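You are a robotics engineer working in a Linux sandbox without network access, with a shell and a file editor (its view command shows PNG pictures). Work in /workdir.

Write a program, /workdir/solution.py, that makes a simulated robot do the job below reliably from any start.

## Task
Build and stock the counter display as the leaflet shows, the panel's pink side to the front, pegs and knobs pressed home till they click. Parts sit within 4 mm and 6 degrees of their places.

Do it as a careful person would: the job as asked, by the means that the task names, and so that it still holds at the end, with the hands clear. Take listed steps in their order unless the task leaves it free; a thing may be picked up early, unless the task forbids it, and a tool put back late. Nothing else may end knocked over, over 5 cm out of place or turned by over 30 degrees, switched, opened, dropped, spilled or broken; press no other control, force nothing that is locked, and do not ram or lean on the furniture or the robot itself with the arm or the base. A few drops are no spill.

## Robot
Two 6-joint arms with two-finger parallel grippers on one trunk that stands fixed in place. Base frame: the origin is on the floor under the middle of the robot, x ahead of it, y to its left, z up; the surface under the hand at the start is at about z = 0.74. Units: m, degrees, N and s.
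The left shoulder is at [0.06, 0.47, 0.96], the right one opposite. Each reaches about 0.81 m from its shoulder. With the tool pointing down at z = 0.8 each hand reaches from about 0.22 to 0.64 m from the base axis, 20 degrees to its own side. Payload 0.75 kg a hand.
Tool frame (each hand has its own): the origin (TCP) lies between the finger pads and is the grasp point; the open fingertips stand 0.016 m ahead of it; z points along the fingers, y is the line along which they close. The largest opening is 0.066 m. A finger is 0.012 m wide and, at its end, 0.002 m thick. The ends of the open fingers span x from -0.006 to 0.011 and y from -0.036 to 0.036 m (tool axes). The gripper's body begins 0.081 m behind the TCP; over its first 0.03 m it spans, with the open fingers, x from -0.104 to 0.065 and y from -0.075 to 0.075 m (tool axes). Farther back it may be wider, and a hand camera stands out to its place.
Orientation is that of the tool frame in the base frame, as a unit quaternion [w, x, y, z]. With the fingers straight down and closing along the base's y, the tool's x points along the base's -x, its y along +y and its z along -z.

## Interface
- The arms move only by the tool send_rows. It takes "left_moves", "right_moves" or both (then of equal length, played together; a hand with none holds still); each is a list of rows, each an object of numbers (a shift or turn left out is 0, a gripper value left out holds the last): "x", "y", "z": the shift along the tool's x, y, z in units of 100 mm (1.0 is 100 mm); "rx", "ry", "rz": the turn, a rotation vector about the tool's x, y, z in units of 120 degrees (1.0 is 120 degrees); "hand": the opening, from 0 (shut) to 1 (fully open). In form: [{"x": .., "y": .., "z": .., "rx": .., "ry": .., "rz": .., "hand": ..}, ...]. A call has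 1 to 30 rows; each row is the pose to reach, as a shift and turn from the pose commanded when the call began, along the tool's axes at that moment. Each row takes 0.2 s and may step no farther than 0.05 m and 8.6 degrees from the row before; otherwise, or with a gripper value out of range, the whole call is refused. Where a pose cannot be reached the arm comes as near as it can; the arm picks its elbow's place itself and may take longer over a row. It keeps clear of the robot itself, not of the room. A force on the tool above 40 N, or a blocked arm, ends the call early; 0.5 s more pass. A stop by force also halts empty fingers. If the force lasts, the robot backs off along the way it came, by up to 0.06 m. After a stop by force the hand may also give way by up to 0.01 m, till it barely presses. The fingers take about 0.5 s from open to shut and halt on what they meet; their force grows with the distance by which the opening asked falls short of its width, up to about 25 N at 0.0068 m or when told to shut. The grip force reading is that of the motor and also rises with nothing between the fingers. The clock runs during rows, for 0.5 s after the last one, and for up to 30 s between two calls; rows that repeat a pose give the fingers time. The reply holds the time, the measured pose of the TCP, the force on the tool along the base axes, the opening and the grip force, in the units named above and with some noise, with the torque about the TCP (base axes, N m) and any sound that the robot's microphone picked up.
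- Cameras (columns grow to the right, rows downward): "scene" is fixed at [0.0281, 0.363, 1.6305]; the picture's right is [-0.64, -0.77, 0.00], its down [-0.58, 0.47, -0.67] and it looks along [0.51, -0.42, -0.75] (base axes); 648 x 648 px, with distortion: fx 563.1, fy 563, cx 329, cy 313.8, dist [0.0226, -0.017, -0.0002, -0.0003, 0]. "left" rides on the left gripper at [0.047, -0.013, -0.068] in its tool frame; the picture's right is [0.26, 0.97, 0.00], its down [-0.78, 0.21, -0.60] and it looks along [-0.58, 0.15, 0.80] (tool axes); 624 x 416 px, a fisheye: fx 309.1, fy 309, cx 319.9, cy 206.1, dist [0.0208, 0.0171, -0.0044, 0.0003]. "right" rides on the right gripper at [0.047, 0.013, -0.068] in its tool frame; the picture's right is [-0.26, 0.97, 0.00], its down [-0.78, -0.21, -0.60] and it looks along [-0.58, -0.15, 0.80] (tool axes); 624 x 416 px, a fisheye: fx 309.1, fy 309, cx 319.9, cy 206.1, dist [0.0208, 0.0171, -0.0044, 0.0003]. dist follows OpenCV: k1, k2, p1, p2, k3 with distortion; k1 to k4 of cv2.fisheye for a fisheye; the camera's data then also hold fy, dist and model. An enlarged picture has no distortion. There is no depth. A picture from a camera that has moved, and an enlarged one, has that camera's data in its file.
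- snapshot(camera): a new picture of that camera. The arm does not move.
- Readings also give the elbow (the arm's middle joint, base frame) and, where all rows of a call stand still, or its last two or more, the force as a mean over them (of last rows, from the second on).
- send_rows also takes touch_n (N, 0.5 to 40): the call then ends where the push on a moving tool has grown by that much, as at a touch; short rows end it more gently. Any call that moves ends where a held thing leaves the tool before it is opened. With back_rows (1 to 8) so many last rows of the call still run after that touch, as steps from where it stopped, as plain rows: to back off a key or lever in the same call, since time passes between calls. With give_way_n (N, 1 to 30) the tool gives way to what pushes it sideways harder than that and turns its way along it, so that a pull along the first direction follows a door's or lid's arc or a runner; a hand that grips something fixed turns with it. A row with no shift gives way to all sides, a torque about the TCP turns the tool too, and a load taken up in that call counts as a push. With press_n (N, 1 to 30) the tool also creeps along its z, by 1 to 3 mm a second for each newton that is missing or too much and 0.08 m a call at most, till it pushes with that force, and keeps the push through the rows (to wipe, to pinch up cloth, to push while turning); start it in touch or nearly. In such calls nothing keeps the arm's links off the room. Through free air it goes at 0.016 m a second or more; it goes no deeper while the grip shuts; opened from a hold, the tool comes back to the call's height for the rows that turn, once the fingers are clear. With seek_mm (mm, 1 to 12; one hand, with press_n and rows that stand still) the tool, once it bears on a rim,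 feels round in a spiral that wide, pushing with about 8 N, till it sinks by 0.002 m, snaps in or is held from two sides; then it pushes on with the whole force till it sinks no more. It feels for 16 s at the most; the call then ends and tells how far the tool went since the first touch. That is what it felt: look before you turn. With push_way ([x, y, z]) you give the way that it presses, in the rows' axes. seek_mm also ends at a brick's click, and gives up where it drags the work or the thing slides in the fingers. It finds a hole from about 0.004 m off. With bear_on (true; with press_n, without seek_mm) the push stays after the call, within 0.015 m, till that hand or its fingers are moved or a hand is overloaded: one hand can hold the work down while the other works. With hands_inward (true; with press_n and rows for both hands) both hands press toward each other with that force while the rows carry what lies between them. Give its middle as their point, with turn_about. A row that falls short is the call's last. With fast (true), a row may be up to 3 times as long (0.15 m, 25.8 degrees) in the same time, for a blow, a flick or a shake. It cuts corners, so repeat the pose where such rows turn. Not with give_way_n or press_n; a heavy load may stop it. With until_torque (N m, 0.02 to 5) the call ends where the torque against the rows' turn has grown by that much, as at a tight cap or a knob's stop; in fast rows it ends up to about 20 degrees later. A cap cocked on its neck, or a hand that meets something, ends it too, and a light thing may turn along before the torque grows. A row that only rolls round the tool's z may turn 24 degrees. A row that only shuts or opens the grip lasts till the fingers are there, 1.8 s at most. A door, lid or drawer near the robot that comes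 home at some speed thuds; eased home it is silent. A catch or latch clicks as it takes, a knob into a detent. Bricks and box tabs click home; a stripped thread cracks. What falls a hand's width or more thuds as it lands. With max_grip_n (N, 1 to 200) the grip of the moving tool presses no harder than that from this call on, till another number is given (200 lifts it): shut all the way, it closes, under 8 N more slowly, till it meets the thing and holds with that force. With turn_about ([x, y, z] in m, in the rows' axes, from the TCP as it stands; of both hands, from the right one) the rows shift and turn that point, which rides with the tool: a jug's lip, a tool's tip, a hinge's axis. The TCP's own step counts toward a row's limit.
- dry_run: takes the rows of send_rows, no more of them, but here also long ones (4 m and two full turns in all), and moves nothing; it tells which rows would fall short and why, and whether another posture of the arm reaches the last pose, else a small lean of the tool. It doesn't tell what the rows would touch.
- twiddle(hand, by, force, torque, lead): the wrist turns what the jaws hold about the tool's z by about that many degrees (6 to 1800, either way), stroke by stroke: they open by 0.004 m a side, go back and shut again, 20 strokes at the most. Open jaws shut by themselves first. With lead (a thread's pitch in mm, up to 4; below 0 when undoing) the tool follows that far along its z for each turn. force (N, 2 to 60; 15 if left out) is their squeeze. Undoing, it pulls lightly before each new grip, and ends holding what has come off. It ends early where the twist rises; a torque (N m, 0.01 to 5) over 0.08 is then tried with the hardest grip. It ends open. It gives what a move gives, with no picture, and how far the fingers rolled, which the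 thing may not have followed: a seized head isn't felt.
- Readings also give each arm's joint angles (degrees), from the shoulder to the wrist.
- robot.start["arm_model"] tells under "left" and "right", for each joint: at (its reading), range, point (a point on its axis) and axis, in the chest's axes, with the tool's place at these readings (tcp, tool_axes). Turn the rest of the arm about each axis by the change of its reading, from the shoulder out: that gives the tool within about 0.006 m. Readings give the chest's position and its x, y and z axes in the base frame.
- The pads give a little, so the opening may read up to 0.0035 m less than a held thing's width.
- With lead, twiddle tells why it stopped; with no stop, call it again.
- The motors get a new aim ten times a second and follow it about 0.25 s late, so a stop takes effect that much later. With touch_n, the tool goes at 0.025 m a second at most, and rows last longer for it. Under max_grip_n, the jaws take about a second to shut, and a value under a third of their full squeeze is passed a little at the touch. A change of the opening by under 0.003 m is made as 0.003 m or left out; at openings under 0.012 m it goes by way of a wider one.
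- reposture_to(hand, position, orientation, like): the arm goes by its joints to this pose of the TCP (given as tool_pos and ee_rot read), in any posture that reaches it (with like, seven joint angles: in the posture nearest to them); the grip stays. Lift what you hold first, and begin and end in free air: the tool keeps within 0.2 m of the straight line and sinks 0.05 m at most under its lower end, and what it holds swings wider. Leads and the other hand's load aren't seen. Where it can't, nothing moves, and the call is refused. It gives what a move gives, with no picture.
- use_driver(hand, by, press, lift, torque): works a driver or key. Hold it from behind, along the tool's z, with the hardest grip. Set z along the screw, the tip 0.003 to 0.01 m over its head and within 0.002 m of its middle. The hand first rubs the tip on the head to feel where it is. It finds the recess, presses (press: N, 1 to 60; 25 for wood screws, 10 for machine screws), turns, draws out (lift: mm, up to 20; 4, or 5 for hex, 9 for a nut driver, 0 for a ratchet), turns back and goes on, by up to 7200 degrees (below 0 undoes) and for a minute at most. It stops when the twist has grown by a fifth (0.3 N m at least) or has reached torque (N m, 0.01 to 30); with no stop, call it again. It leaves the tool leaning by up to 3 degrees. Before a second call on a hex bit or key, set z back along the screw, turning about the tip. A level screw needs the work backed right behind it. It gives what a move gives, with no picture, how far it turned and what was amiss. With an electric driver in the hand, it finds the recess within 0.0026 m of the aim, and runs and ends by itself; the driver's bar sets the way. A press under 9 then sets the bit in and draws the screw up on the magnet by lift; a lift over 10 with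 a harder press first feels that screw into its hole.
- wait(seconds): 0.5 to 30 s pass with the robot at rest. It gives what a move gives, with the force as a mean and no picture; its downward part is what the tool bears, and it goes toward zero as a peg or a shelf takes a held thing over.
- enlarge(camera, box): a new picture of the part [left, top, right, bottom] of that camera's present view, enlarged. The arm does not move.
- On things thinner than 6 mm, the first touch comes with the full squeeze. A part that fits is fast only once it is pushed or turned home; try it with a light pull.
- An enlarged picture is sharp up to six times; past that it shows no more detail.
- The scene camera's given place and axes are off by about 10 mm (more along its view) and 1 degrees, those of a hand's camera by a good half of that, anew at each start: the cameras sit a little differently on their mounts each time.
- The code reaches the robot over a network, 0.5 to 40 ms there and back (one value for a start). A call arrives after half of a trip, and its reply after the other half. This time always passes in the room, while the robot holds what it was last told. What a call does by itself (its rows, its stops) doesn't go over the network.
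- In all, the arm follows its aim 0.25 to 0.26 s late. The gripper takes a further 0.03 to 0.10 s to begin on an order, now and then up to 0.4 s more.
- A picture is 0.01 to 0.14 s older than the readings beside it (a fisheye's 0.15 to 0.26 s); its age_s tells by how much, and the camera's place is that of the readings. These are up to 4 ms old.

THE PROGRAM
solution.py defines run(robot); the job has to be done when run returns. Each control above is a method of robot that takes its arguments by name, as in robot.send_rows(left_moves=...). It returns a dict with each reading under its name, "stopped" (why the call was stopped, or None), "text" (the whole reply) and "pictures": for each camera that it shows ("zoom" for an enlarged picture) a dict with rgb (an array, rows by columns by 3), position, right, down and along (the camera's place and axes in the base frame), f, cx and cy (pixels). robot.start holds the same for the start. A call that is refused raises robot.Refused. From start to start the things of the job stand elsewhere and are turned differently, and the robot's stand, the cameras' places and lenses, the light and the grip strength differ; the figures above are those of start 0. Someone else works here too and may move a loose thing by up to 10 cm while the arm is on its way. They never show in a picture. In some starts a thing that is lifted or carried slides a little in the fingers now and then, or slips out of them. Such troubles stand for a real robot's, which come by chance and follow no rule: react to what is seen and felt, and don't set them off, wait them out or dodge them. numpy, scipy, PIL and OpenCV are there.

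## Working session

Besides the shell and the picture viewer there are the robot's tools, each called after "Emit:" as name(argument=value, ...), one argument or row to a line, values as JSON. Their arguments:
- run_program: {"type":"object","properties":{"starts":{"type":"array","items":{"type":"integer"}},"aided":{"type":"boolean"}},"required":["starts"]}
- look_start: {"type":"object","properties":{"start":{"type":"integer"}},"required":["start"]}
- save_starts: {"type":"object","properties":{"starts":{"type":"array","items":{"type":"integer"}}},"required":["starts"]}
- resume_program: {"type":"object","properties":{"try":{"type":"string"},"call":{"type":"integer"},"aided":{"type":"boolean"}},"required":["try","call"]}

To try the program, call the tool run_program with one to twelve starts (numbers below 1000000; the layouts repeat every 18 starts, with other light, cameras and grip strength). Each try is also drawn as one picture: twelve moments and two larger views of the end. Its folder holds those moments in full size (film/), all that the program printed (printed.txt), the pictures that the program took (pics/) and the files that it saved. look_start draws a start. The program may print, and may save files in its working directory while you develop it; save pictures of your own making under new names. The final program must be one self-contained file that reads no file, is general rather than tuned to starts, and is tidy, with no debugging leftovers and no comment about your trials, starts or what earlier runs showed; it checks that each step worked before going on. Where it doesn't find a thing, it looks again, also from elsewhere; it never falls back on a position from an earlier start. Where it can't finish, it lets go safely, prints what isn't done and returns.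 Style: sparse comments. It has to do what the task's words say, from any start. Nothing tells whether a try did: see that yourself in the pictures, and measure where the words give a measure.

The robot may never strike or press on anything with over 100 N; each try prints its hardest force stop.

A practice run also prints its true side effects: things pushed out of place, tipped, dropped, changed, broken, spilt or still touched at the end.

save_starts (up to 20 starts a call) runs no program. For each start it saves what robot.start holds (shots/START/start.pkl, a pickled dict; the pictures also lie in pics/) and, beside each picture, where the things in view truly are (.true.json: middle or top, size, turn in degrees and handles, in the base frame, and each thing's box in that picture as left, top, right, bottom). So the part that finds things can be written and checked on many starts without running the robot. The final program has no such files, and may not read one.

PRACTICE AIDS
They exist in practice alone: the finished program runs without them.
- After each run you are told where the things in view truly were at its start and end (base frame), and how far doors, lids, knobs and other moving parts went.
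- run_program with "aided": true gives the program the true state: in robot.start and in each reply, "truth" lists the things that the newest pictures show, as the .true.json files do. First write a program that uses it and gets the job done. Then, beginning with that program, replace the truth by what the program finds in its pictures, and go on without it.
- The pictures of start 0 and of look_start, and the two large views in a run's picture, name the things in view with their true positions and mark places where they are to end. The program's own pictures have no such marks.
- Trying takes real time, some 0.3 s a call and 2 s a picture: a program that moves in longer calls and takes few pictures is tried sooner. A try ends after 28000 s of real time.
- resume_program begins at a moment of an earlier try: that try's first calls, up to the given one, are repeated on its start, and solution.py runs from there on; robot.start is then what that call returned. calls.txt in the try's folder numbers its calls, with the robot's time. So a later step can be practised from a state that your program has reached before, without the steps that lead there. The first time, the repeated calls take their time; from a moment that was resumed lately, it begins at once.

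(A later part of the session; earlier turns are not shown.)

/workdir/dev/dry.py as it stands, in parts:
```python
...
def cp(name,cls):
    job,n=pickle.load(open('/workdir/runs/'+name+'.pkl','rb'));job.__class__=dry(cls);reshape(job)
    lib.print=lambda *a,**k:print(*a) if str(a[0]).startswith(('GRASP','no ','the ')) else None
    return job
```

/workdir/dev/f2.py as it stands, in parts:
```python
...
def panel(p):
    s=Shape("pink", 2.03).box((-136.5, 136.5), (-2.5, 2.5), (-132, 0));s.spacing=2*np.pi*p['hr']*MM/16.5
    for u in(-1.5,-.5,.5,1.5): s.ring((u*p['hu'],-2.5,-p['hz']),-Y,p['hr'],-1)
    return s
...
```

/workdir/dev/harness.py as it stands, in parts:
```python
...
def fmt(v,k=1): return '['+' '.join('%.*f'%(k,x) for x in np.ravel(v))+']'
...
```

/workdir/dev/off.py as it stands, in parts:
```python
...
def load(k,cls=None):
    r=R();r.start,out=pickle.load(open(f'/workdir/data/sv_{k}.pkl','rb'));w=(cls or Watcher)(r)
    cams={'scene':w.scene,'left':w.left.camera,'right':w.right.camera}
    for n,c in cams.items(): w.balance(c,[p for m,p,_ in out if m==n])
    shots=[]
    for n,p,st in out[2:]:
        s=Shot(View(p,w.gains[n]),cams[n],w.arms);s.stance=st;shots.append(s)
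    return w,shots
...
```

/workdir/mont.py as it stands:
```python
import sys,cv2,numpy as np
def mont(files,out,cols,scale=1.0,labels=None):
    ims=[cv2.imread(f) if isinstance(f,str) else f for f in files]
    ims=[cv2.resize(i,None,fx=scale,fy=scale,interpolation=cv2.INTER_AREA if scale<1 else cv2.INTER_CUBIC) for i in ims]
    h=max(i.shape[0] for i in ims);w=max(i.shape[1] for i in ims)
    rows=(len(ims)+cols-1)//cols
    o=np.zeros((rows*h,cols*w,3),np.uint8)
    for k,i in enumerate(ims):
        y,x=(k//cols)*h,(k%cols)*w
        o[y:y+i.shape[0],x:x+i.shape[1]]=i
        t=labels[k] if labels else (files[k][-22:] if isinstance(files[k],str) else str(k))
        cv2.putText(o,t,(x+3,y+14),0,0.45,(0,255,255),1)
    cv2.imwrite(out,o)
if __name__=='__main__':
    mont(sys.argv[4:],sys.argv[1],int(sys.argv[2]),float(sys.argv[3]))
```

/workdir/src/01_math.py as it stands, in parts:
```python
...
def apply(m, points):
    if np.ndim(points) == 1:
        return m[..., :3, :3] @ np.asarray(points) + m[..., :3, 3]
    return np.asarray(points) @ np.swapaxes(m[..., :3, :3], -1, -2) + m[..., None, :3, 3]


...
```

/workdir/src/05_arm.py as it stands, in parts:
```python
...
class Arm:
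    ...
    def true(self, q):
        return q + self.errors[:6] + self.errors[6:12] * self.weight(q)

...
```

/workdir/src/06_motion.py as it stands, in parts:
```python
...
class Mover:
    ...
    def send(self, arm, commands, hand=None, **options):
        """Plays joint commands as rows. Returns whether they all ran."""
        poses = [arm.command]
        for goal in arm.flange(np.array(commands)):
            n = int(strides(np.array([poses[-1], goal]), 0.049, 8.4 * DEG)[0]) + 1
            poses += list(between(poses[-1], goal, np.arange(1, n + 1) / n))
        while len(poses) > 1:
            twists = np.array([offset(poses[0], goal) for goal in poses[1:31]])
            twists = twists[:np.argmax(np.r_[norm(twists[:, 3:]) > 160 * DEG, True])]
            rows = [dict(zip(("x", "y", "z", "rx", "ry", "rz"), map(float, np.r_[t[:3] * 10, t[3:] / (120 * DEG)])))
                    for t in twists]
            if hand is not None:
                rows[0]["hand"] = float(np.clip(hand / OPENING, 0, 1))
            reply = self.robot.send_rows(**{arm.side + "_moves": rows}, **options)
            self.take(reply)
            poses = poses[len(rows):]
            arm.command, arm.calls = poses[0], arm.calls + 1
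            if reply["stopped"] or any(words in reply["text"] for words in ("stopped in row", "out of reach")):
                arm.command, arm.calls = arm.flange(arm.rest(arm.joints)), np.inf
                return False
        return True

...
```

```bash
cd /workdir && cat runs/030_start3/log.txt | cut -c1-250 | sed -n 1,260p | sed 's/send_rows //; s/_moves//'
```

```text
STEP post1 t=207.9
GRASP post left [0.9 0.0 -110.0] z [-0.87 0.00 -0.50] x [-0.50 0.00 0.87] 0.75
#122 reposture_to {'hand': 'left'} [0.3446, 0.0211, 0.8157] F[1.6, -1.5, -3.5] w0.0437 g0.1
#123 {'left': 29} [0.4964, 0.203, 0.8707] F[-2.6, 2.2, -0.8] w0.0376 g0.1
#124 snapshot {'camera': 'left'} 
   see 0124_000_l post 0.78 248 [0.7 0.7 -0.0][0.4 -0.1 1.7]
#125 {'left': 6} [0.5154, 0.201, 0.8586] F[-7.0, 6.6, 3.9] w0.0376 g0.0
#126 snapshot {'camera': 'left'} 
   see 0126_001_l post 0.73 184 [-0.4 0.4 0.0][0.2 -0.1 0.1]
#127 {'left': 7} [0.5353, 0.2034, 0.8481] F[-8.9, 7.4, 4.9] w0.0376 g0.1
#128 {'left': 1} [0.5357, 0.2029, 0.8479] F[-7.93, 5.15, 4.45] w0.0213 g32.9
#129 {'left': 13} [0.5357, 0.2021, 0.9175] F[1.4, -0.7, -8.2] w0.0213 g33.6
#130 {'left': 26} [0.4593, 0.0334, 0.881] F[-9.7, 13.1, 1.5] w0.0213 g32.5
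#131 {'left': 23} [0.4145, -0.1369, 0.9313] F[0.0, -0.1, -2.5] w0.0213 g33.0
#132 {'right': 18} [0.4029, -0.2339, 0.8683] F[1.3, -1.3, -1.1] w0.026 g0.0
#133 snapshot {'camera': 'right'} 
   see 0133_002_r base 0.87 329 [1.1 1.6 -0.6][-0.2 0.2 -0.3]
#134 snapshot {'camera': 'left'} 
   see 0133_002_r post 0.57 43 [1.6 -1.8 -0.4][0.7 1.7 -0.4]
   see 0134_003_l post 0.97 254 [-1.3 0.7 -0.6][-0.2 -1.0 0.1]
   see 0133_002_r post 0.57 42 [-1.2 -2.1 0.2][1.0 1.2 -0.0]
   see 0134_003_l post 0.97 258 [1.6 1.2 -1.1][-0.4 -0.5 -0.2]
   see 0133_002_r post 0.61 47 [0.7 -1.7 9.5][0.7 1.4 -0.3]
   see 0134_003_l post 0.96 254 [-0.1 0.8 -0.7][-0.2 -0.7 -0.2]
   see 0133_002_r post 0.66 41 [-0.2 -1.2 19.5][0.6 1.2 0.1]
   see 0134_003_l post 0.96 256 [0.8 0.4 -0.7][-0.0 -0.4 -0.4]
   see 0133_002_r post 0.18 9 [-14.6 8.8 8.2][-6.5 -12.8 1.6]
   see 0134_003_l post 0.78 214 [1.6 -0.5 16.9][0.8 1.8 -1.9]
   see 0133_002_r post 0.25 22 [-13.6 8.9 11.4][-7.2 -12.2 1.6]
   see 0134_003_l post 0.78 211 [0.9 -0.8 6.5][0.8 1.5 -0.0]
   see 0133_002_r post 0.27 21 [-14.3 10.6 2.3][-9.7 -17.8 0.8]
   see 0134_003_l post 0.63 171 [1.6 -1.1 4.0][1.2 2.4 0.2]
  > regarded post aside [-1.9 -2.4 0.0] gaps [50.0] sd [0.74 0.96 0.66] tilt [0.2 0.9 -0.1]
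#135 {'left': 9} [0.4159, -0.1355, 0.8909] F[-3.8, 5.7, 3.0] w0.0213 g32.7
#136 {'left': 3} [0.4159, -0.1371, 0.8885] F[-10.7, 13.5, 4.3] w0.0213 g32.4
#137 enlarge {'camera': 'right', 'box': [230, 62, 334, 166]} 
   see 0137_004_r base 0.78 69 [0.3 0.1 0.2][0.1 -0.0 0.0]
   see 0137_004_r post 0.79 97 [0.2 -1.2 -0.1][0.1 -0.0 -0.3]
#138 enlarge {'camera': 'left', 'box': [221, 203, 335, 317]} 
   see 0138_005_l base 0.35 7 [-0.5 0.1 0.0][-0.0 0.0 0.0]
   see 0138_005_l post 0.96 150 [-0.1 0.1 -0.3][0.0 -0.2 0.1]
  > seen post aside [0.8 -0.7 0.0] gaps [6.6] sd [0.44 0.63 0.51] tilt [-0.1 0.2 -0.0]
#139 {'left': 3} [0.4155, -0.1369, 0.8861] F[3.2, -2.6, 3.2] w0.0213 g32.8
  > eased post aside [1.4 0.6 0.0] gaps [4.0] sd [0.45 0.64 0.52] tilt [0.0 0.1 -0.0]
#140 {'left': 3} [0.4142, -0.1369, 0.8837] F[3.7, -1.6, 3.4] w0.0213 g33.0
  > eased post aside [-0.1 0.8 -0.0] gaps [1.6] sd [0.46 0.64 0.52] tilt [0.1 -0.0 -0.1]
#141 {'left': 8} [0.4142, -0.1368, 0.8741] F[-0.1, 2.9, 3.3] w0.0213 g32.9
  > pecked post aside [-0.2 1.2 -0.0] gaps [-7.9] sd [0.49 0.67 0.54] tilt [0.1 -0.2 -0.1]
#142 enlarge {'camera': 'right', 'box': [226, 60, 330, 164]} 
   see 0142_006_r base 0.64 55 [0.0 0.1 0.1][0.0 -0.0 0.0]
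   see 0142_006_r post 0.92 93 [-0.0 -0.2 0.2][-0.1 -0.0 -0.1]
  > seen post aside [0.2 1.4 -0.0] gaps [-7.8] sd [0.44 0.75 0.52] tilt [0.1 -0.3 -0.2]
#143 {'left': 8} [0.4141, -0.1365, 0.8552] F[-6.1, 11.1, 8.3] w0.0213 g32.9
  > pushed post aside [-0.1 1.4 -0.0] gaps [-26.3] sd [0.53 0.81 0.58] tilt [0.2 -0.1 -0.1]
#144 enlarge {'camera': 'right', 'box': [203, 38, 353, 187]} 
   see 0144_007_r base 0.46 50 [0.0 0.0 0.0][-0.0 0.0 -0.0]
   see 0144_007_r post 1.00 117 [0.2 -0.1 -0.1][-0.1 0.1 -0.2]
  > seen post aside [0.2 1.4 -0.0] gaps [-26.4] sd [0.48 0.95 0.90] tilt [0.1 -0.0 -0.3]
#145 {'left': 2} [0.4142, -0.1364, 0.8553] F[2.9, -4.2, -3.4] w0.0213 g33.2
#146 {'left': 1} [0.4143, -0.1371, 0.8564] F[3.22, -4.53, -2.48] w0.0382 g0.1
#147 {'left': 8} [0.411, -0.0979, 0.8794] F[11.6, -15.0, -8.0] w0.0382 g0.1
#148 snapshot {'camera': 'right'} 
   see 0148_008_r base 0.84 258 [-0.2 0.0 -0.3][-0.1 0.1 0.0]
   see 0148_008_r post 0.97 95 [0.1 -0.1 -0.0][-0.1 -0.1 -0.3]
  > left post (np.float32(0.9684579), np.float32(95.87733)) [1.3 -0.8 -0.1][0.1 -0.1 -0.5]
CHECKPOINT post1 148
STEP post2 t=254.9
GRASP post left [3.9 7.0 -150.0] z [0.00 0.77 -0.64] x [0.00 0.64 0.77] 0.69
#149 reposture_to {'hand': 'left'} [0.411, -0.0978, 0.8794] F[-0.9, 1.3, -2.2] w0.0382 g0.1
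#150 {'left': 30} [0.5535, 0.3253, 0.8397] F[-13.7, 1.3, 4.5] w0.0382 g0.1
#151 {'left': 2} [0.5537, 0.3252, 0.8398] F[-6.4, -1.1, -0.9] w0.0382 g0.0
#152 snapshot {'camera': 'left'} 
   see 0152_009_l post 0.95 98 [1.9 0.9 0.0][0.5 0.1 1.9]
#153 {'left': 6} [0.5512, 0.3054, 0.8241] F[1.4, 0.8, 5.1] w0.0382 g0.1
#154 snapshot {'camera': 'left'} 
   see 0154_010_l post 0.86 89 [0.3 -0.2 0.0][0.4 -0.1 -1.5]
#155 {'left': 7} [0.5544, 0.2878, 0.8109] F[-16.2, 1.3, 4.8] w0.0382 g0.1
#156 {'left': 2} [0.5524, 0.2871, 0.8098] F[14.6, -1.3, -7.7] w0.0382 g0.1
#157 {'left': 1} [0.5523, 0.287, 0.8099] F[16.29, -0.35, -3.08] w0.0229 g32.8
#158 {'left': 13} [0.5529, 0.2869, 0.8797] F[0.2, -0.6, -8.0] w0.0229 g32.9
#159 {'left': 25} [0.4181, 0.2419, 0.8767] F[1.9, -1.2, 4.4] w0.0229 g32.8
#160 {'left': 21} [0.3868, 0.1293, 0.8881] F[0.4, 2.7, -2.9] w0.0229 g33.6
#161 {'right': 30} [0.4507, 0.0412, 0.8823] F[-19.7, -18.0, 0.5] w0.026 g0.0
#162 {'right': 2} [0.4503, 0.0418, 0.8843] F[-2.4, -2.0, -2.3] w0.026 g0.0
#163 snapshot {'camera': 'right'} 
   see 0163_011_r base 0.88 295 [-1.2 -0.1 0.5][0.1 -0.1 -0.1]
#164 snapshot {'camera': 'left'} 
   see 0163_011_r post 0.74 138 [-1.6 -2.9 -0.4][0.6 -0.3 1.0]
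   see 0164_012_l post 0.78 75 [1.1 0.6 0.1][-0.3 0.2 -0.4]
   see 0163_011_r post 0.74 138 [-3.4 -3.7 -0.8][0.7 -0.6 0.4]
   see 0164_012_l post 0.78 77 [2.7 1.7 0.4][-0.4 0.5 -0.1]
   see 0163_011_r post 0.72 131 [-4.0 -4.3 9.1][0.8 -0.7 0.5]
   see 0164_012_l post 0.77 76 [3.4 2.3 0.5][-0.5 0.7 -0.2]
   see 0163_011_r post 0.64 122 [-3.8 -4.2 19.2][0.8 -0.7 0.6]
   see 0164_012_l post 0.75 74 [3.2 2.0 0.5][-0.4 0.6 -0.3]
   see 0163_011_r post 0.19 45 [-3.0 2.1 6.2][-2.1 -1.2 9.9]
   see 0164_012_l post 0.44 45 [0.4 -4.4 0.2][1.9 0.2 0.2]
   see 0163_011_r post 0.33 80 [-6.6 -0.9 14.6][-1.5 -1.5 9.0]
   see 0164_012_l post 0.43 44 [0.6 -3.9 -0.1][2.0 0.4 0.2]
   see 0163_011_r post 0.28 54 [6.3 5.2 5.5][-4.1 3.8 8.4]
   see 0164_012_l post 0.46 45 [-0.2 -3.0 0.3][1.2 -0.3 0.8]
  > regarded post aside [-1.4 -1.9 0.0] gaps [48.3] sd [0.77 0.88 0.54] tilt [0.1 -0.1 0.9]
#165 {'left': 8} [0.3876, 0.1301, 0.8528] F[-0.4, -1.5, 4.2] w0.0229 g32.6
#166 {'left': 4} [0.3876, 0.1298, 0.8464] F[0.2, -1.6, 4.7] w0.0229 g32.4
#167 enlarge {'camera': 'right', 'box': [266, 51, 370, 155]} 
   see 0167_013_r base 0.71 73 [0.2 -0.2 -0.1][0.0 -0.0 0.1]
   see 0167_013_r post 0.76 132 [-0.9 -0.9 0.3][0.3 -0.3 -0.3]
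#168 enlarge {'camera': 'left', 'box': [213, 159, 357, 303]} 
   see 0168_014_l base out of sight
   see 0168_014_l post 0.64 37 [0.3 0.2 -0.2][-0.2 0.1 -0.1]
  > seen post aside [0.1 -0.5 0.0] gaps [6.3] sd [0.46 0.56 0.42] tilt [0.3 -0.2 -0.1]
#169 {'left': 3} [0.389, 0.1281, 0.8452] F[-5.7, 10.3, 3.8] w0.0229 g33.2
  > eased post aside [1.6 -0.9 0.0] gaps [4.9] sd [0.47 0.57 0.43] tilt [0.5 -0.1 -0.3]
#170 {'left': 3} [0.3886, 0.1284, 0.8426] F[-5.3, 9.9, 2.9] w0.0229 g32.9
  > eased post aside [0.9 -0.7 0.0] gaps [2.3] sd [0.48 0.57 0.44] tilt [0.2 -0.1 -0.1]
#171 {'left': 3} [0.3875, 0.1281, 0.8435] F[0.1, 0.6, -10.0] w0.0229 g33.4
  > eased post aside [-0.6 -0.7 0.0] gaps [3.1] sd [0.49 0.58 0.45] tilt [-0.1 0.1 0.1]
#172 {'left': 3} [0.3873, 0.1281, 0.8428] F[-0.4, -2.6, 3.6] w0.0229 g33.1
  > eased post aside [-0.6 -1.1 0.0] gaps [2.4] sd [0.51 0.59 0.47] tilt [-0.0 -0.2 -0.1]
#173 {'left': 8} [0.3877, 0.1297, 0.8335] F[-0.3, -3.1, 3.1] w0.0229 g33.0
  > pecked post aside [-0.2 0.6 -0.0] gaps [-6.8] sd [0.54 0.62 0.50] tilt [-0.1 -0.2 -0.0]
#174 enlarge {'camera': 'right', 'box': [268, 48, 372, 152]} 
   see 0174_015_r base 0.72 65 [0.1 -0.0 -0.1][-0.0 0.0 0.0]
   see 0174_015_r post 0.81 127 [-0.0 0.4 -0.3][-0.2 0.1 -0.1]
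  > seen post aside [-0.6 0.9 -0.0] gaps [-7.1] sd [0.49 0.57 0.43] tilt [-0.3 -0.1 -0.1]
#175 {'left': 9} [0.3878, 0.1288, 0.8145] F[-5.5, 8.9, 9.5] w0.0229 g33.3
  > pushed post aside [-0.2 0.3 -0.0] gaps [-26.0] sd [0.56 0.64 0.50] tilt [-0.1 0.1 0.1]
#176 enlarge {'camera': 'right', 'box': [253, 33, 387, 167]} 
   see 0176_016_r base 0.63 67 [0.0 0.1 -0.1][0.0 0.0 0.0]
   see 0176_016_r post 0.72 107 [-0.4 0.9 -0.1][-0.3 -0.0 -0.0]
  > seen post aside [-0.5 0.5 -0.0] gaps [-26.0] sd [0.55 0.65 0.85] tilt [-0.4 0.0 0.1]
#177 {'left': 2} [0.3878, 0.1289, 0.8146] F[0.0, -1.1, -2.0] w0.0229 g32.6
#178 {'left': 1} [0.3878, 0.1289, 0.8147] F[0.83, -0.86, -3.08] w0.0379 g0.0
#179 {'left': 8} [0.3537, 0.127, 0.8447] F[5.2, -8.8, -7.9] w0.0379 g0.2
#180 snapshot {'camera': 'right'} 
   see 0180_017_r base 0.87 245 [-0.3 0.1 -0.0][-0.0 -0.1 -0.1]
   see 0180_017_r post 0.80 251 [-0.1 -0.5 -0.0][-0.0 0.5 0.0]
  > left post (np.float32(0.8036818), np.float32(251.5524)) [-0.4 0.4 0.1][-0.4 0.5 -0.0]
CHECKPOINT post2 180
STEP panel t=310.0
GRASP panel left [8.5 3.2 -10.9] z [0.52 0.41 -0.75] x [-0.82 -0.00 -0.57] -7.11
#181 reposture_to {'hand': 'left'} [0.3534, 0.1273, 0.8446] F[0.4, -2.7, -3.0] w0.0379 g0.1
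#182 {'left': 30} [0.3795, 0.0723, 1.0133] F[-0.5, -0.4, -7.9] w0.0349 g0.1
#183 {'left': 19} [0.7146, 0.2158, 0.9171] F[9.7, -2.3, -0.1] w0.0349 g0.0
#184 snapshot {'camera': 'left'} 
   see 0184_018_l panel 0.92 202 [-3.1 1.0 0.1][-5.7 -0.2 -0.5]
#185 {'left': 6} [0.7287, 0.2078, 0.8982] F[-19.6, 5.2, 0.5] w0.0349 g0.1
#186 {'left': 2} [0.7312, 0.2065, 0.9299] F[-9.1, 3.9, 0.5] w0.0349 g0.2
#187 {'left': 3} [0.7277, 0.2065, 0.8957] F[0.7, 0.0, 6.6] w0.0349 g0.0
#188 {'left': 2} [0.732, 0.2047, 0.9159] F[-7.2, 2.6, -2.7] w0.0349 g0.1
#189 snapshot {'camera': 'left'} 
   see 0189_019_l panel 0.95 178 [-0.3 2.1 0.1][0.1 0.1 -0.1]
out of the left arm's reach
GRASP panel left [-1.8 3.5 -10.4] z [0.51 0.47 -0.72] x [-0.82 0.00 -0.57] -8.32
#190 {'left': 8} [0.7157, 0.2286, 0.9143] F[-2.8, 1.1, -3.6] w0.0349 g0.0
#191 snapshot {'camera': 'left'} 
   see 0191_020_l panel 0.94 210 [-2.2 -3.8 -0.9][-0.9 0.7 0.6]
#192 {'left': 6} [0.724, 0.2187, 0.9009] F[-27.7, 9.4, -0.8] w0.0349 g0.0
#193 snapshot {'camera': 'left'} 
   see 0193_021_l panel 0.81 186 [0.0 0.6 -0.4][-0.2 -0.1 0.3]
#194 {'left': 7} [0.735, 0.2074, 0.8849] F[-28.5, 7.8, 0.5] w0.0349 g0.1
#195 {'left': 1} [0.7363, 0.2068, 0.885] F[-6.01, 3.49, 3.89] w0.01 g33.7
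#196 {'left': 12} [0.7289, 0.2068, 0.8851] F[21.1, -5.0, 2.4] w0.009 g33.0 stops so far: 1, the hardest at 40 N stopped in row 7 (left hand): the force on the tool passed its limit at 40 N (the readings are from after the stop); the c
the panel did not come up
#197 {'right': 30} [0.2736, -0.4475, 1.0672] F[9.4, 2.7, 5.0] w0.026 g0.0 stops so far: 1, the hardest at 40 N
#198 {'right': 2} [0.2733, -0.4478, 1.0671] F[3.4, -0.6, 1.2] w0.026 g0.0 stops so far: 1, the hardest at 40 N
#199 reposture_to {'hand': 'left'} [0.7285, 0.2068, 0.8854] F[11.9, -2.5, -0.8] w0.0087 g32.9 stops so far: 1, the hardest at 40 N
#200 {'left': 23} [0.724, 0.2074, 0.9178] F[25.2, -6.7, 0.7] w0.0 g25.7 stops so far: 1, the hardest at 40 N stopped in row 4 (left hand): the held thing left the tool; the commanded pose is now the measured one
the left arm was stopped on its way
#201 reposture_to {'hand': 'left'} [0.724, 0.2078, 0.916] F[-14.0, 3.2, -4.2] w0.0 g25.6 stops so far: 1, the hardest at 40 N
#202 {'left': 24} [0.3998, -0.0044, 1.1328] F[3.8, -5.2, 1.8] w0.0 g25.5 stops so far: 1, the hardest at 40 N
the panel is not where it was
#203 {'right': 6} [0.2722, -0.4474, 1.067] F[2.7, -1.6, 1.1] w0.026 g0.1 stops so far: 1, the hardest at 40 N
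#204 {'left': 11} [0.3488, 0.0234, 0.8869] F[0.8, 0.5, -1.8] w0.0658 g0.0 stops so far: 1, the hardest at 40 N
#205 snapshot {'camera': 'left'} 
#206 {'left': 22} [0.3432, -0.0387, 0.892] F[-6.1, 19.2, -0.5] w0.0658 g0.1 stops so far: 1, the hardest at 40 N
#207 {'left': 6} [0.3414, -0.0445, 0.8923] F[-1.8, 5.2, -3.6] w0.0658 g0.0 stops so far: 1, the hardest at 40 N
#208 snapshot {'camera': 'left'} 
#209 {'left': 24} [0.4982, 0.0897, 0.9477] F[20.1, -8.9, 1.0] w0.0658 g0.0 stops so far: 1, the hardest at 40 N
#210 snapshot {'camera': 'left'} 
#211 {'left': 22} [0.3633, -0.0529, 0.893] F[9.5, -23.0, 1.7] w0.0658 g0.2 stops so far: 1, the hardest at 40 N
#212 snapshot {'camera': 'left'} 
#213 {'right': 6} [0.2723, -0.4472, 1.0678] F[4.6, 1.0, 5.5] w0.026 g0.2 stops so far: 1, the hardest at 40 N
#214 {'left': 30} [0.5047, 0.3913, 1.047] F[19.6, -3.9, 4.4] w0.0658 g0.1 stops so far: 1, the hardest at 40 N
#215 {'left': 4} [0.5027, 0.3974, 1.0467] F[1.9, -1.2, 0.7] w0.0658 g0.1 stops so far: 1, the hardest at 40 N
#216 snapshot {'camera': 'left'} 
#217 {'left': 11} [0.4062, 0.1662, 1.1237] F[1.5, -2.1, 1.0] w0.0658 g0.0 stops so far: 1, the hardest at 40 N
#218 snapshot {'camera': 'left'} 
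#219 {'left': 18} [0.3935, 0.1355, 1.0684] F[9.5, -6.1, 3.5] w0.0658 g0.0 stops so far: 1, the hardest at 40 N
#220 snapshot {'camera': 'left'} 
#221 {'left': 10} [0.4365, 0.0857, 1.1036] F[-8.3, 6.6, -6.6] w0.0658 g0.0 stops so far: 1, the hardest at 40 N
#222 snapshot {'camera': 'left'} 
#223 {'left': 14} [0.4642, 0.0863, 1.0767] F[0.8, -0.6, -0.9] w0.0658 g0.1 stops so far: 1, the hardest at 40 N
#224 snapshot {'camera': 'left'} 
#225 {'left': 18} [0.2665, 0.4487, 1.0661] F[-0.3, 1.8, -4.2] w0.0658 g0.0 stops so far: 1, the hardest at 40 N
#226 {'right': 16} [0.5042, -0.3996, 1.0442] F[-10.8, -1.4, -8.4] w0.0658 g0.1 stops so far: 1, the hardest at 40 N
#227 snapshot {'camera': 'right'} 
#228 {'right': 12} [0.4075, -0.1683, 1.124] F[3.2, 5.6, 5.5] w0.0658 g0.0 stops so far: 1, the hardest at 40 N
#229 snapshot {'camera': 'right'} 
#230 {'right': 18} [0.3943, -0.1354, 1.0648] F[14.7, 9.7, 6.8] w0.0658 g0.1 stops so far: 1, the hardest at 40 N
#231 snapshot {'camera': 'right'} 
#232 {'right': 10} [0.4398, -0.0845, 1.0962] F[16.2, 11.6, 10.5] w0.0658 g0.1 stops so far: 1, the hardest at 40 N
#233 snapshot {'camera': 'right'} 
#234 {'right': 14} [0.4666, -0.0876, 1.0759] F[4.9, 4.0, 1.6] w0.0658 g0.0 stops so far: 1, the hardest at 40 N
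#235 snapshot {'camera': 'right'} 
#236 {'right': 17} [0.271, -0.4471, 1.0672] F[2.9, 1.2, 2.2] w0.0658 g0.1 stops so far: 1, the hardest at 40 N
GRASP panel left [-3.2 3.7 -8.4] z [0.43 0.67 -0.61] x [-0.82 0.00 -0.57] -11.95
#237 {'left': 19} [0.7263, 0.2241, 0.9122] F[-9.1, 2.1, -2.8] w0.0358 g0.1 stops so far: 1, the hardest at 40 N
#238 snapshot {'camera': 'left'} 
   see 0238_022_l panel 0.94 210 [-1.6 0.3 0.7][-0.6 0.9 -0.0]
#239 {'left': 6} [0.7414, 0.2141, 0.8986] F[-28.5, 9.5, -0.7] w0.0358 g0.0 stops so far: 1, the hardest at 40 N
#240 snapshot {'camera': 'left'} 
   see 0240_023_l panel 0.93 211 [-0.2 -0.1 0.9][-0.1 -0.2 0.1]
#241 {'left': 7} [0.7551, 0.2041, 0.8841] F[-27.1, 8.3, 1.2] w0.0358 g0.1 stops so far: 1, the hardest at 40 N
#242 {'left': 1} [0.7552, 0.2038, 0.8841] F[-8.46, 3.24, 3.84] w0.0149 g33.2 stops so far: 1, the hardest at 40 N
#243 {'left': 12} [0.7438, 0.2005, 0.8886] F[8.7, -2.1, 1.7] w0.0124 g33.0 stops so far: 2, the hardest at 40 N stopped in row 8 (left hand): the force on the tool passed its limit at 40 N (the readings are from after the stop); the c
the panel did not come up
#244 reposture_to {'hand': 'left'} [0.7431, 0.2005, 0.8883] F[-10.1, 4.5, -1.5] w0.0122 g33.2 stops so far: 2, the hardest at 40 N
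#245 {'left': 26} [0.7312, 0.202, 0.8977] F[-26.6, 7.6, -0.4] w0.0 g25.9 stops so far: 3, the hardest at 40 N stopped in row 3 (left hand): the force on the tool passed its limit at 40 N (the readings are from after the stop); the com
the left arm was stopped on its way
Traceback (most recent call last):
  File "/workdir/dev/harness.py", line 75, in steps
    try: job.persist(f,*a)
         ~~~~~~~~~~~^^^^^^
  File "/workdir/src/12_build.py", line 98, in persist
    raise trouble
  File "/workdir/src/12_build.py", line 94, in persist
    return step(*parts)
  File "/workdir/src/12_build.py", line 70, in slide_sheet
    self.present(arm, fit, 0.035, from_height(0.35, -self.base.pose[:3, 1]), 0.2, 0.3)
    ~~~~~~~~~~~~^^^^^^^^^^^^^^^^^^^^^^^^^^^^^^^^^^^^^^^^^^^^^^^^^^^^^^^^^^^^^^^^^^^^^^
  File "/workdir/src/11_mating.py", line 114, in present
    self.travel(arm, fit.tool(gap))
    ~~~~~~~~~~~^^^^^^^^^^^^^^^^^^^^
  File "/workdir/src/06_motion.py", line 190, in travel
    raise Trouble(f"the {arm.side} arm was stopped on its way")
lib.Trouble: the left arm was stopped on its way
```

```bash
cd /workdir && python3 mont.py v/a.png 2 1.0 runs/030_start3/ov/0184*.jpg runs/030_start3/ov/0193*.jpg runs/030_start3/ov/0238*.jpg runs/030_start3/ov/0240*.jpg; grep -n "^#196\|^#243\|^#200" runs/030_start3/log.txt | cut -c150-700
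```

```text
(left hand): the force on the tool passed its limit at 40 N (the readings are from after the stop); the commanded pose is now the measured one
ft hand): the held thing left the tool; the commanded pose is now the measured one
(left hand): the force on the tool passed its limit at 40 N (the readings are from after the stop); the commanded pose is now the measured one
```

View /workdir/v/a.png

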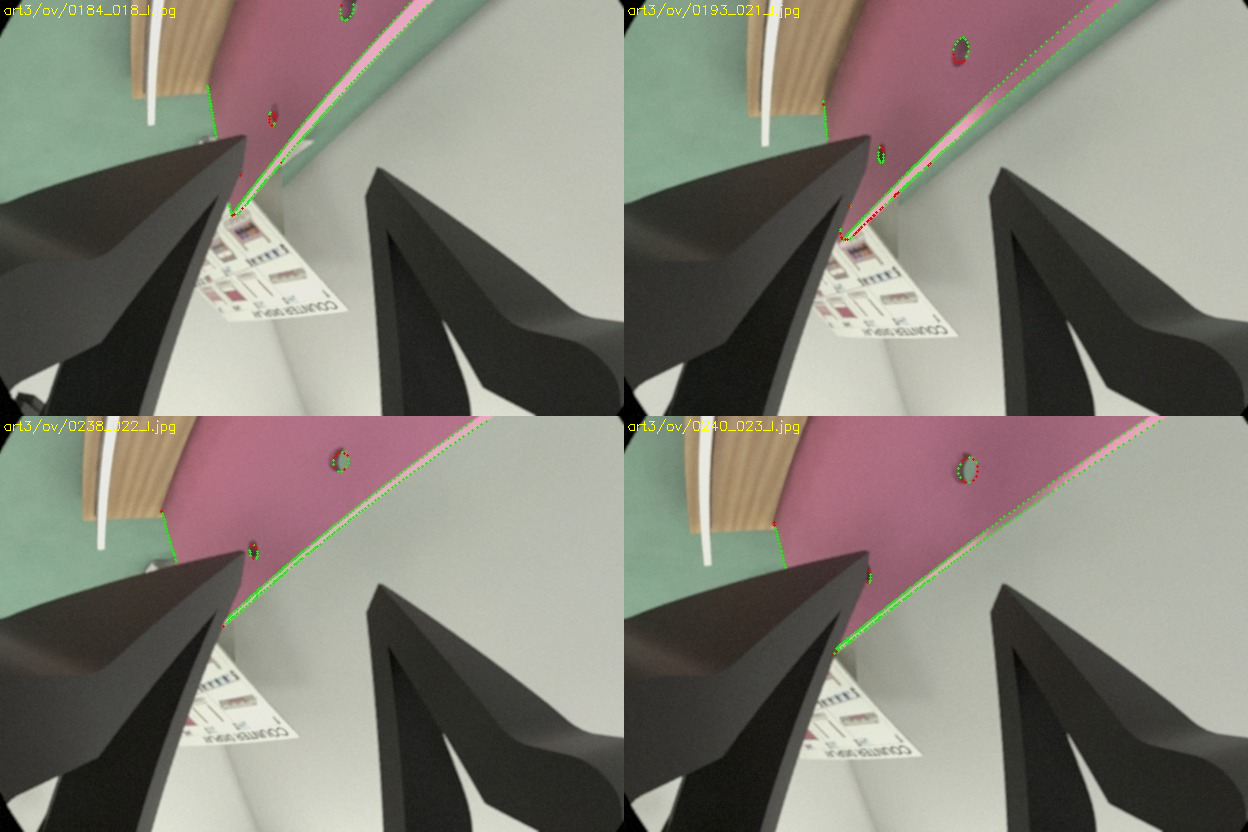

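```bash
cd /workdir && python3 - <<'E'
import json,glob
for k in (0,3,16):
    for f in sorted(glob.glob(f'shots/{k}/pics/*scene*.true.json')):
        d=json.load(open(f))
        for t in (d if isinstance(d,list) else d.get('things',d)):
            if any(w in json.dumps(t) for w in ('panel','header')): print(k,t)
E
cd dev; python3 - <<'E'
from dry import *
for n in ('020_start0/survey','020_start3/survey','020_start6/survey','020_start9/survey','030_start3/post2'):
    w=cp(n,Builder)
    p=w.panel.pose;h=w.header.pose
    print(n,'panel top',fmt(p[:3,3],4),'z',fmt(p[:3,2],3),'foot',fmt(apply(p,(0,0,-.131)),4),'header top',fmt(h[:3,3],4),fmt(h[:3,2],3),'foot',fmt(apply(h,(0,0,-.05)),4))
E
```

```text
0 {'name': 'pink peg panel', 'centre': [0.746, 0.2, 0.81], 'size': [0.273, 0.132, 0.005], 'yaw': -90.0, 'tilt': 92, 'foot_top_z': [0.744, 0.876], 'box': [77, 287, 225, 399]}
0 {'name': 'header sign', 'centre': [0.695, 0.2, 0.769], 'size': [0.273, 0.005, 0.05], 'yaw': -90.0, 'tilt': 0, 'foot_top_z': [0.744, 0.794], 'box': [105, 330, 239, 418]}
3 {'name': 'pink peg panel', 'centre': [0.746, 0.2, 0.81], 'size': [0.273, 0.132, 0.005], 'yaw': -90.0, 'tilt': 92, 'foot_top_z': [0.744, 0.876], 'box': [57, 332, 187, 552]}
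3 {'name': 'header sign', 'centre': [0.695, 0.2, 0.769], 'size': [0.273, 0.005, 0.05], 'yaw': -90.0, 'tilt': 0, 'foot_top_z': [0.744, 0.794], 'box': [108, 389, 223, 565]}
16 {'name': 'pink peg panel', 'centre': [0.746, 0.25, 0.81], 'size': [0.273, 0.132, 0.005], 'yaw': -90.0, 'tilt': 92, 'foot_top_z': [0.744, 0.876], 'box': [58, 261, 207, 365]}
16 {'name': 'header sign', 'centre': [0.695, 0.25, 0.769], 'size': [0.273, 0.005, 0.05], 'yaw': -90.0, 'tilt': 0, 'foot_top_z': [0.744, 0.794], 'box': [78, 310, 222, 381]}
020_start0/survey panel top [0.7599 0.1806 0.8753] z [-0.128 0.015 0.992] foot [0.7766 0.1785 0.7454] header top [0.7106 0.1812 0.7935] [-0.014 -0.001 1.000] foot [0.7113 0.1813 0.7435]
020_start3/survey panel top [0.7436 0.1971 0.8778] z [-0.136 -0.025 0.990] foot [0.7614 0.2004 0.7480] header top [0.6981 0.1990 0.7927] [-0.018 -0.000 1.000] foot [0.6990 0.1990 0.7427]
020_start6/survey panel top [0.7454 0.2002 0.8736] z [-0.017 -0.001 1.000] foot [0.7476 0.2004 0.7426] header top [0.6945 0.1999 0.7932] [-0.002 -0.004 1.000] foot [0.6946 0.2002 0.7432]
020_start9/survey panel top [0.7534 0.1969 0.8762] z [-0.123 0.004 0.992] foot [0.7695 0.1963 0.7462] header top [0.7045 0.1972 0.7939] [-0.001 -0.004 1.000] foot [0.7046 0.1974 0.7439]
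030_start3/post2 panel top [0.7431 0.1971 0.8781] z [-0.135 -0.026 0.991] foot [0.7608 0.2005 0.7483] header top [0.6975 0.1990 0.7930] [-0.017 -0.002 1.000] foot [0.6984 0.1990 0.7430]
```

```bash
cd /workdir && ls runs/030_start3/pics | tail -42 | grep png | tr '\n' ' '; python3 - <<'E'
import cv2
im=cv2.imread('/workdir/runs/030_start3/film.png');print(im.shape)
cv2.imwrite('/workdir/v/a.png',im[600:])
E
```

```text
212_right.png 217_left.png 223_left.png 225_left.png 227_left.png 240_left.png 244_left.png 246_left.png 248_left.png 253_left.png 255_left.png 257_left.png 259_left.png 261_left.png 265_right.png 267_right.png 269_right.png 271_right.png 273_right.png 277_left.png 279_left.png (1000, 1280, 3)
```

View /workdir/v/a.png

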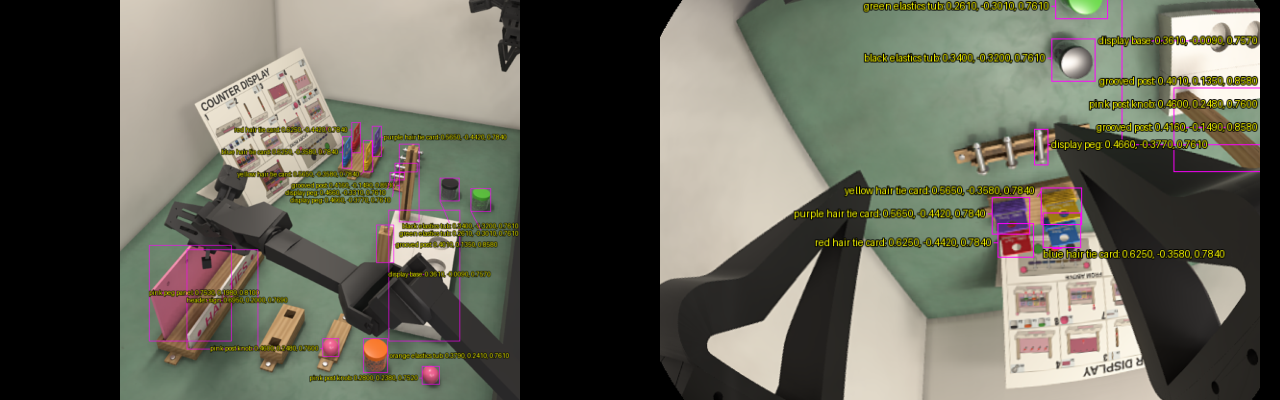

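```bash
cd /workdir && python3 mont.py v/a.png 2 1.0 runs/030_start3/pics/223_left.png runs/030_start3/pics/253_left.png runs/030_start3/pics/257_left.png runs/030_start3/pics/259_left.png
```

```text
(no output)
```

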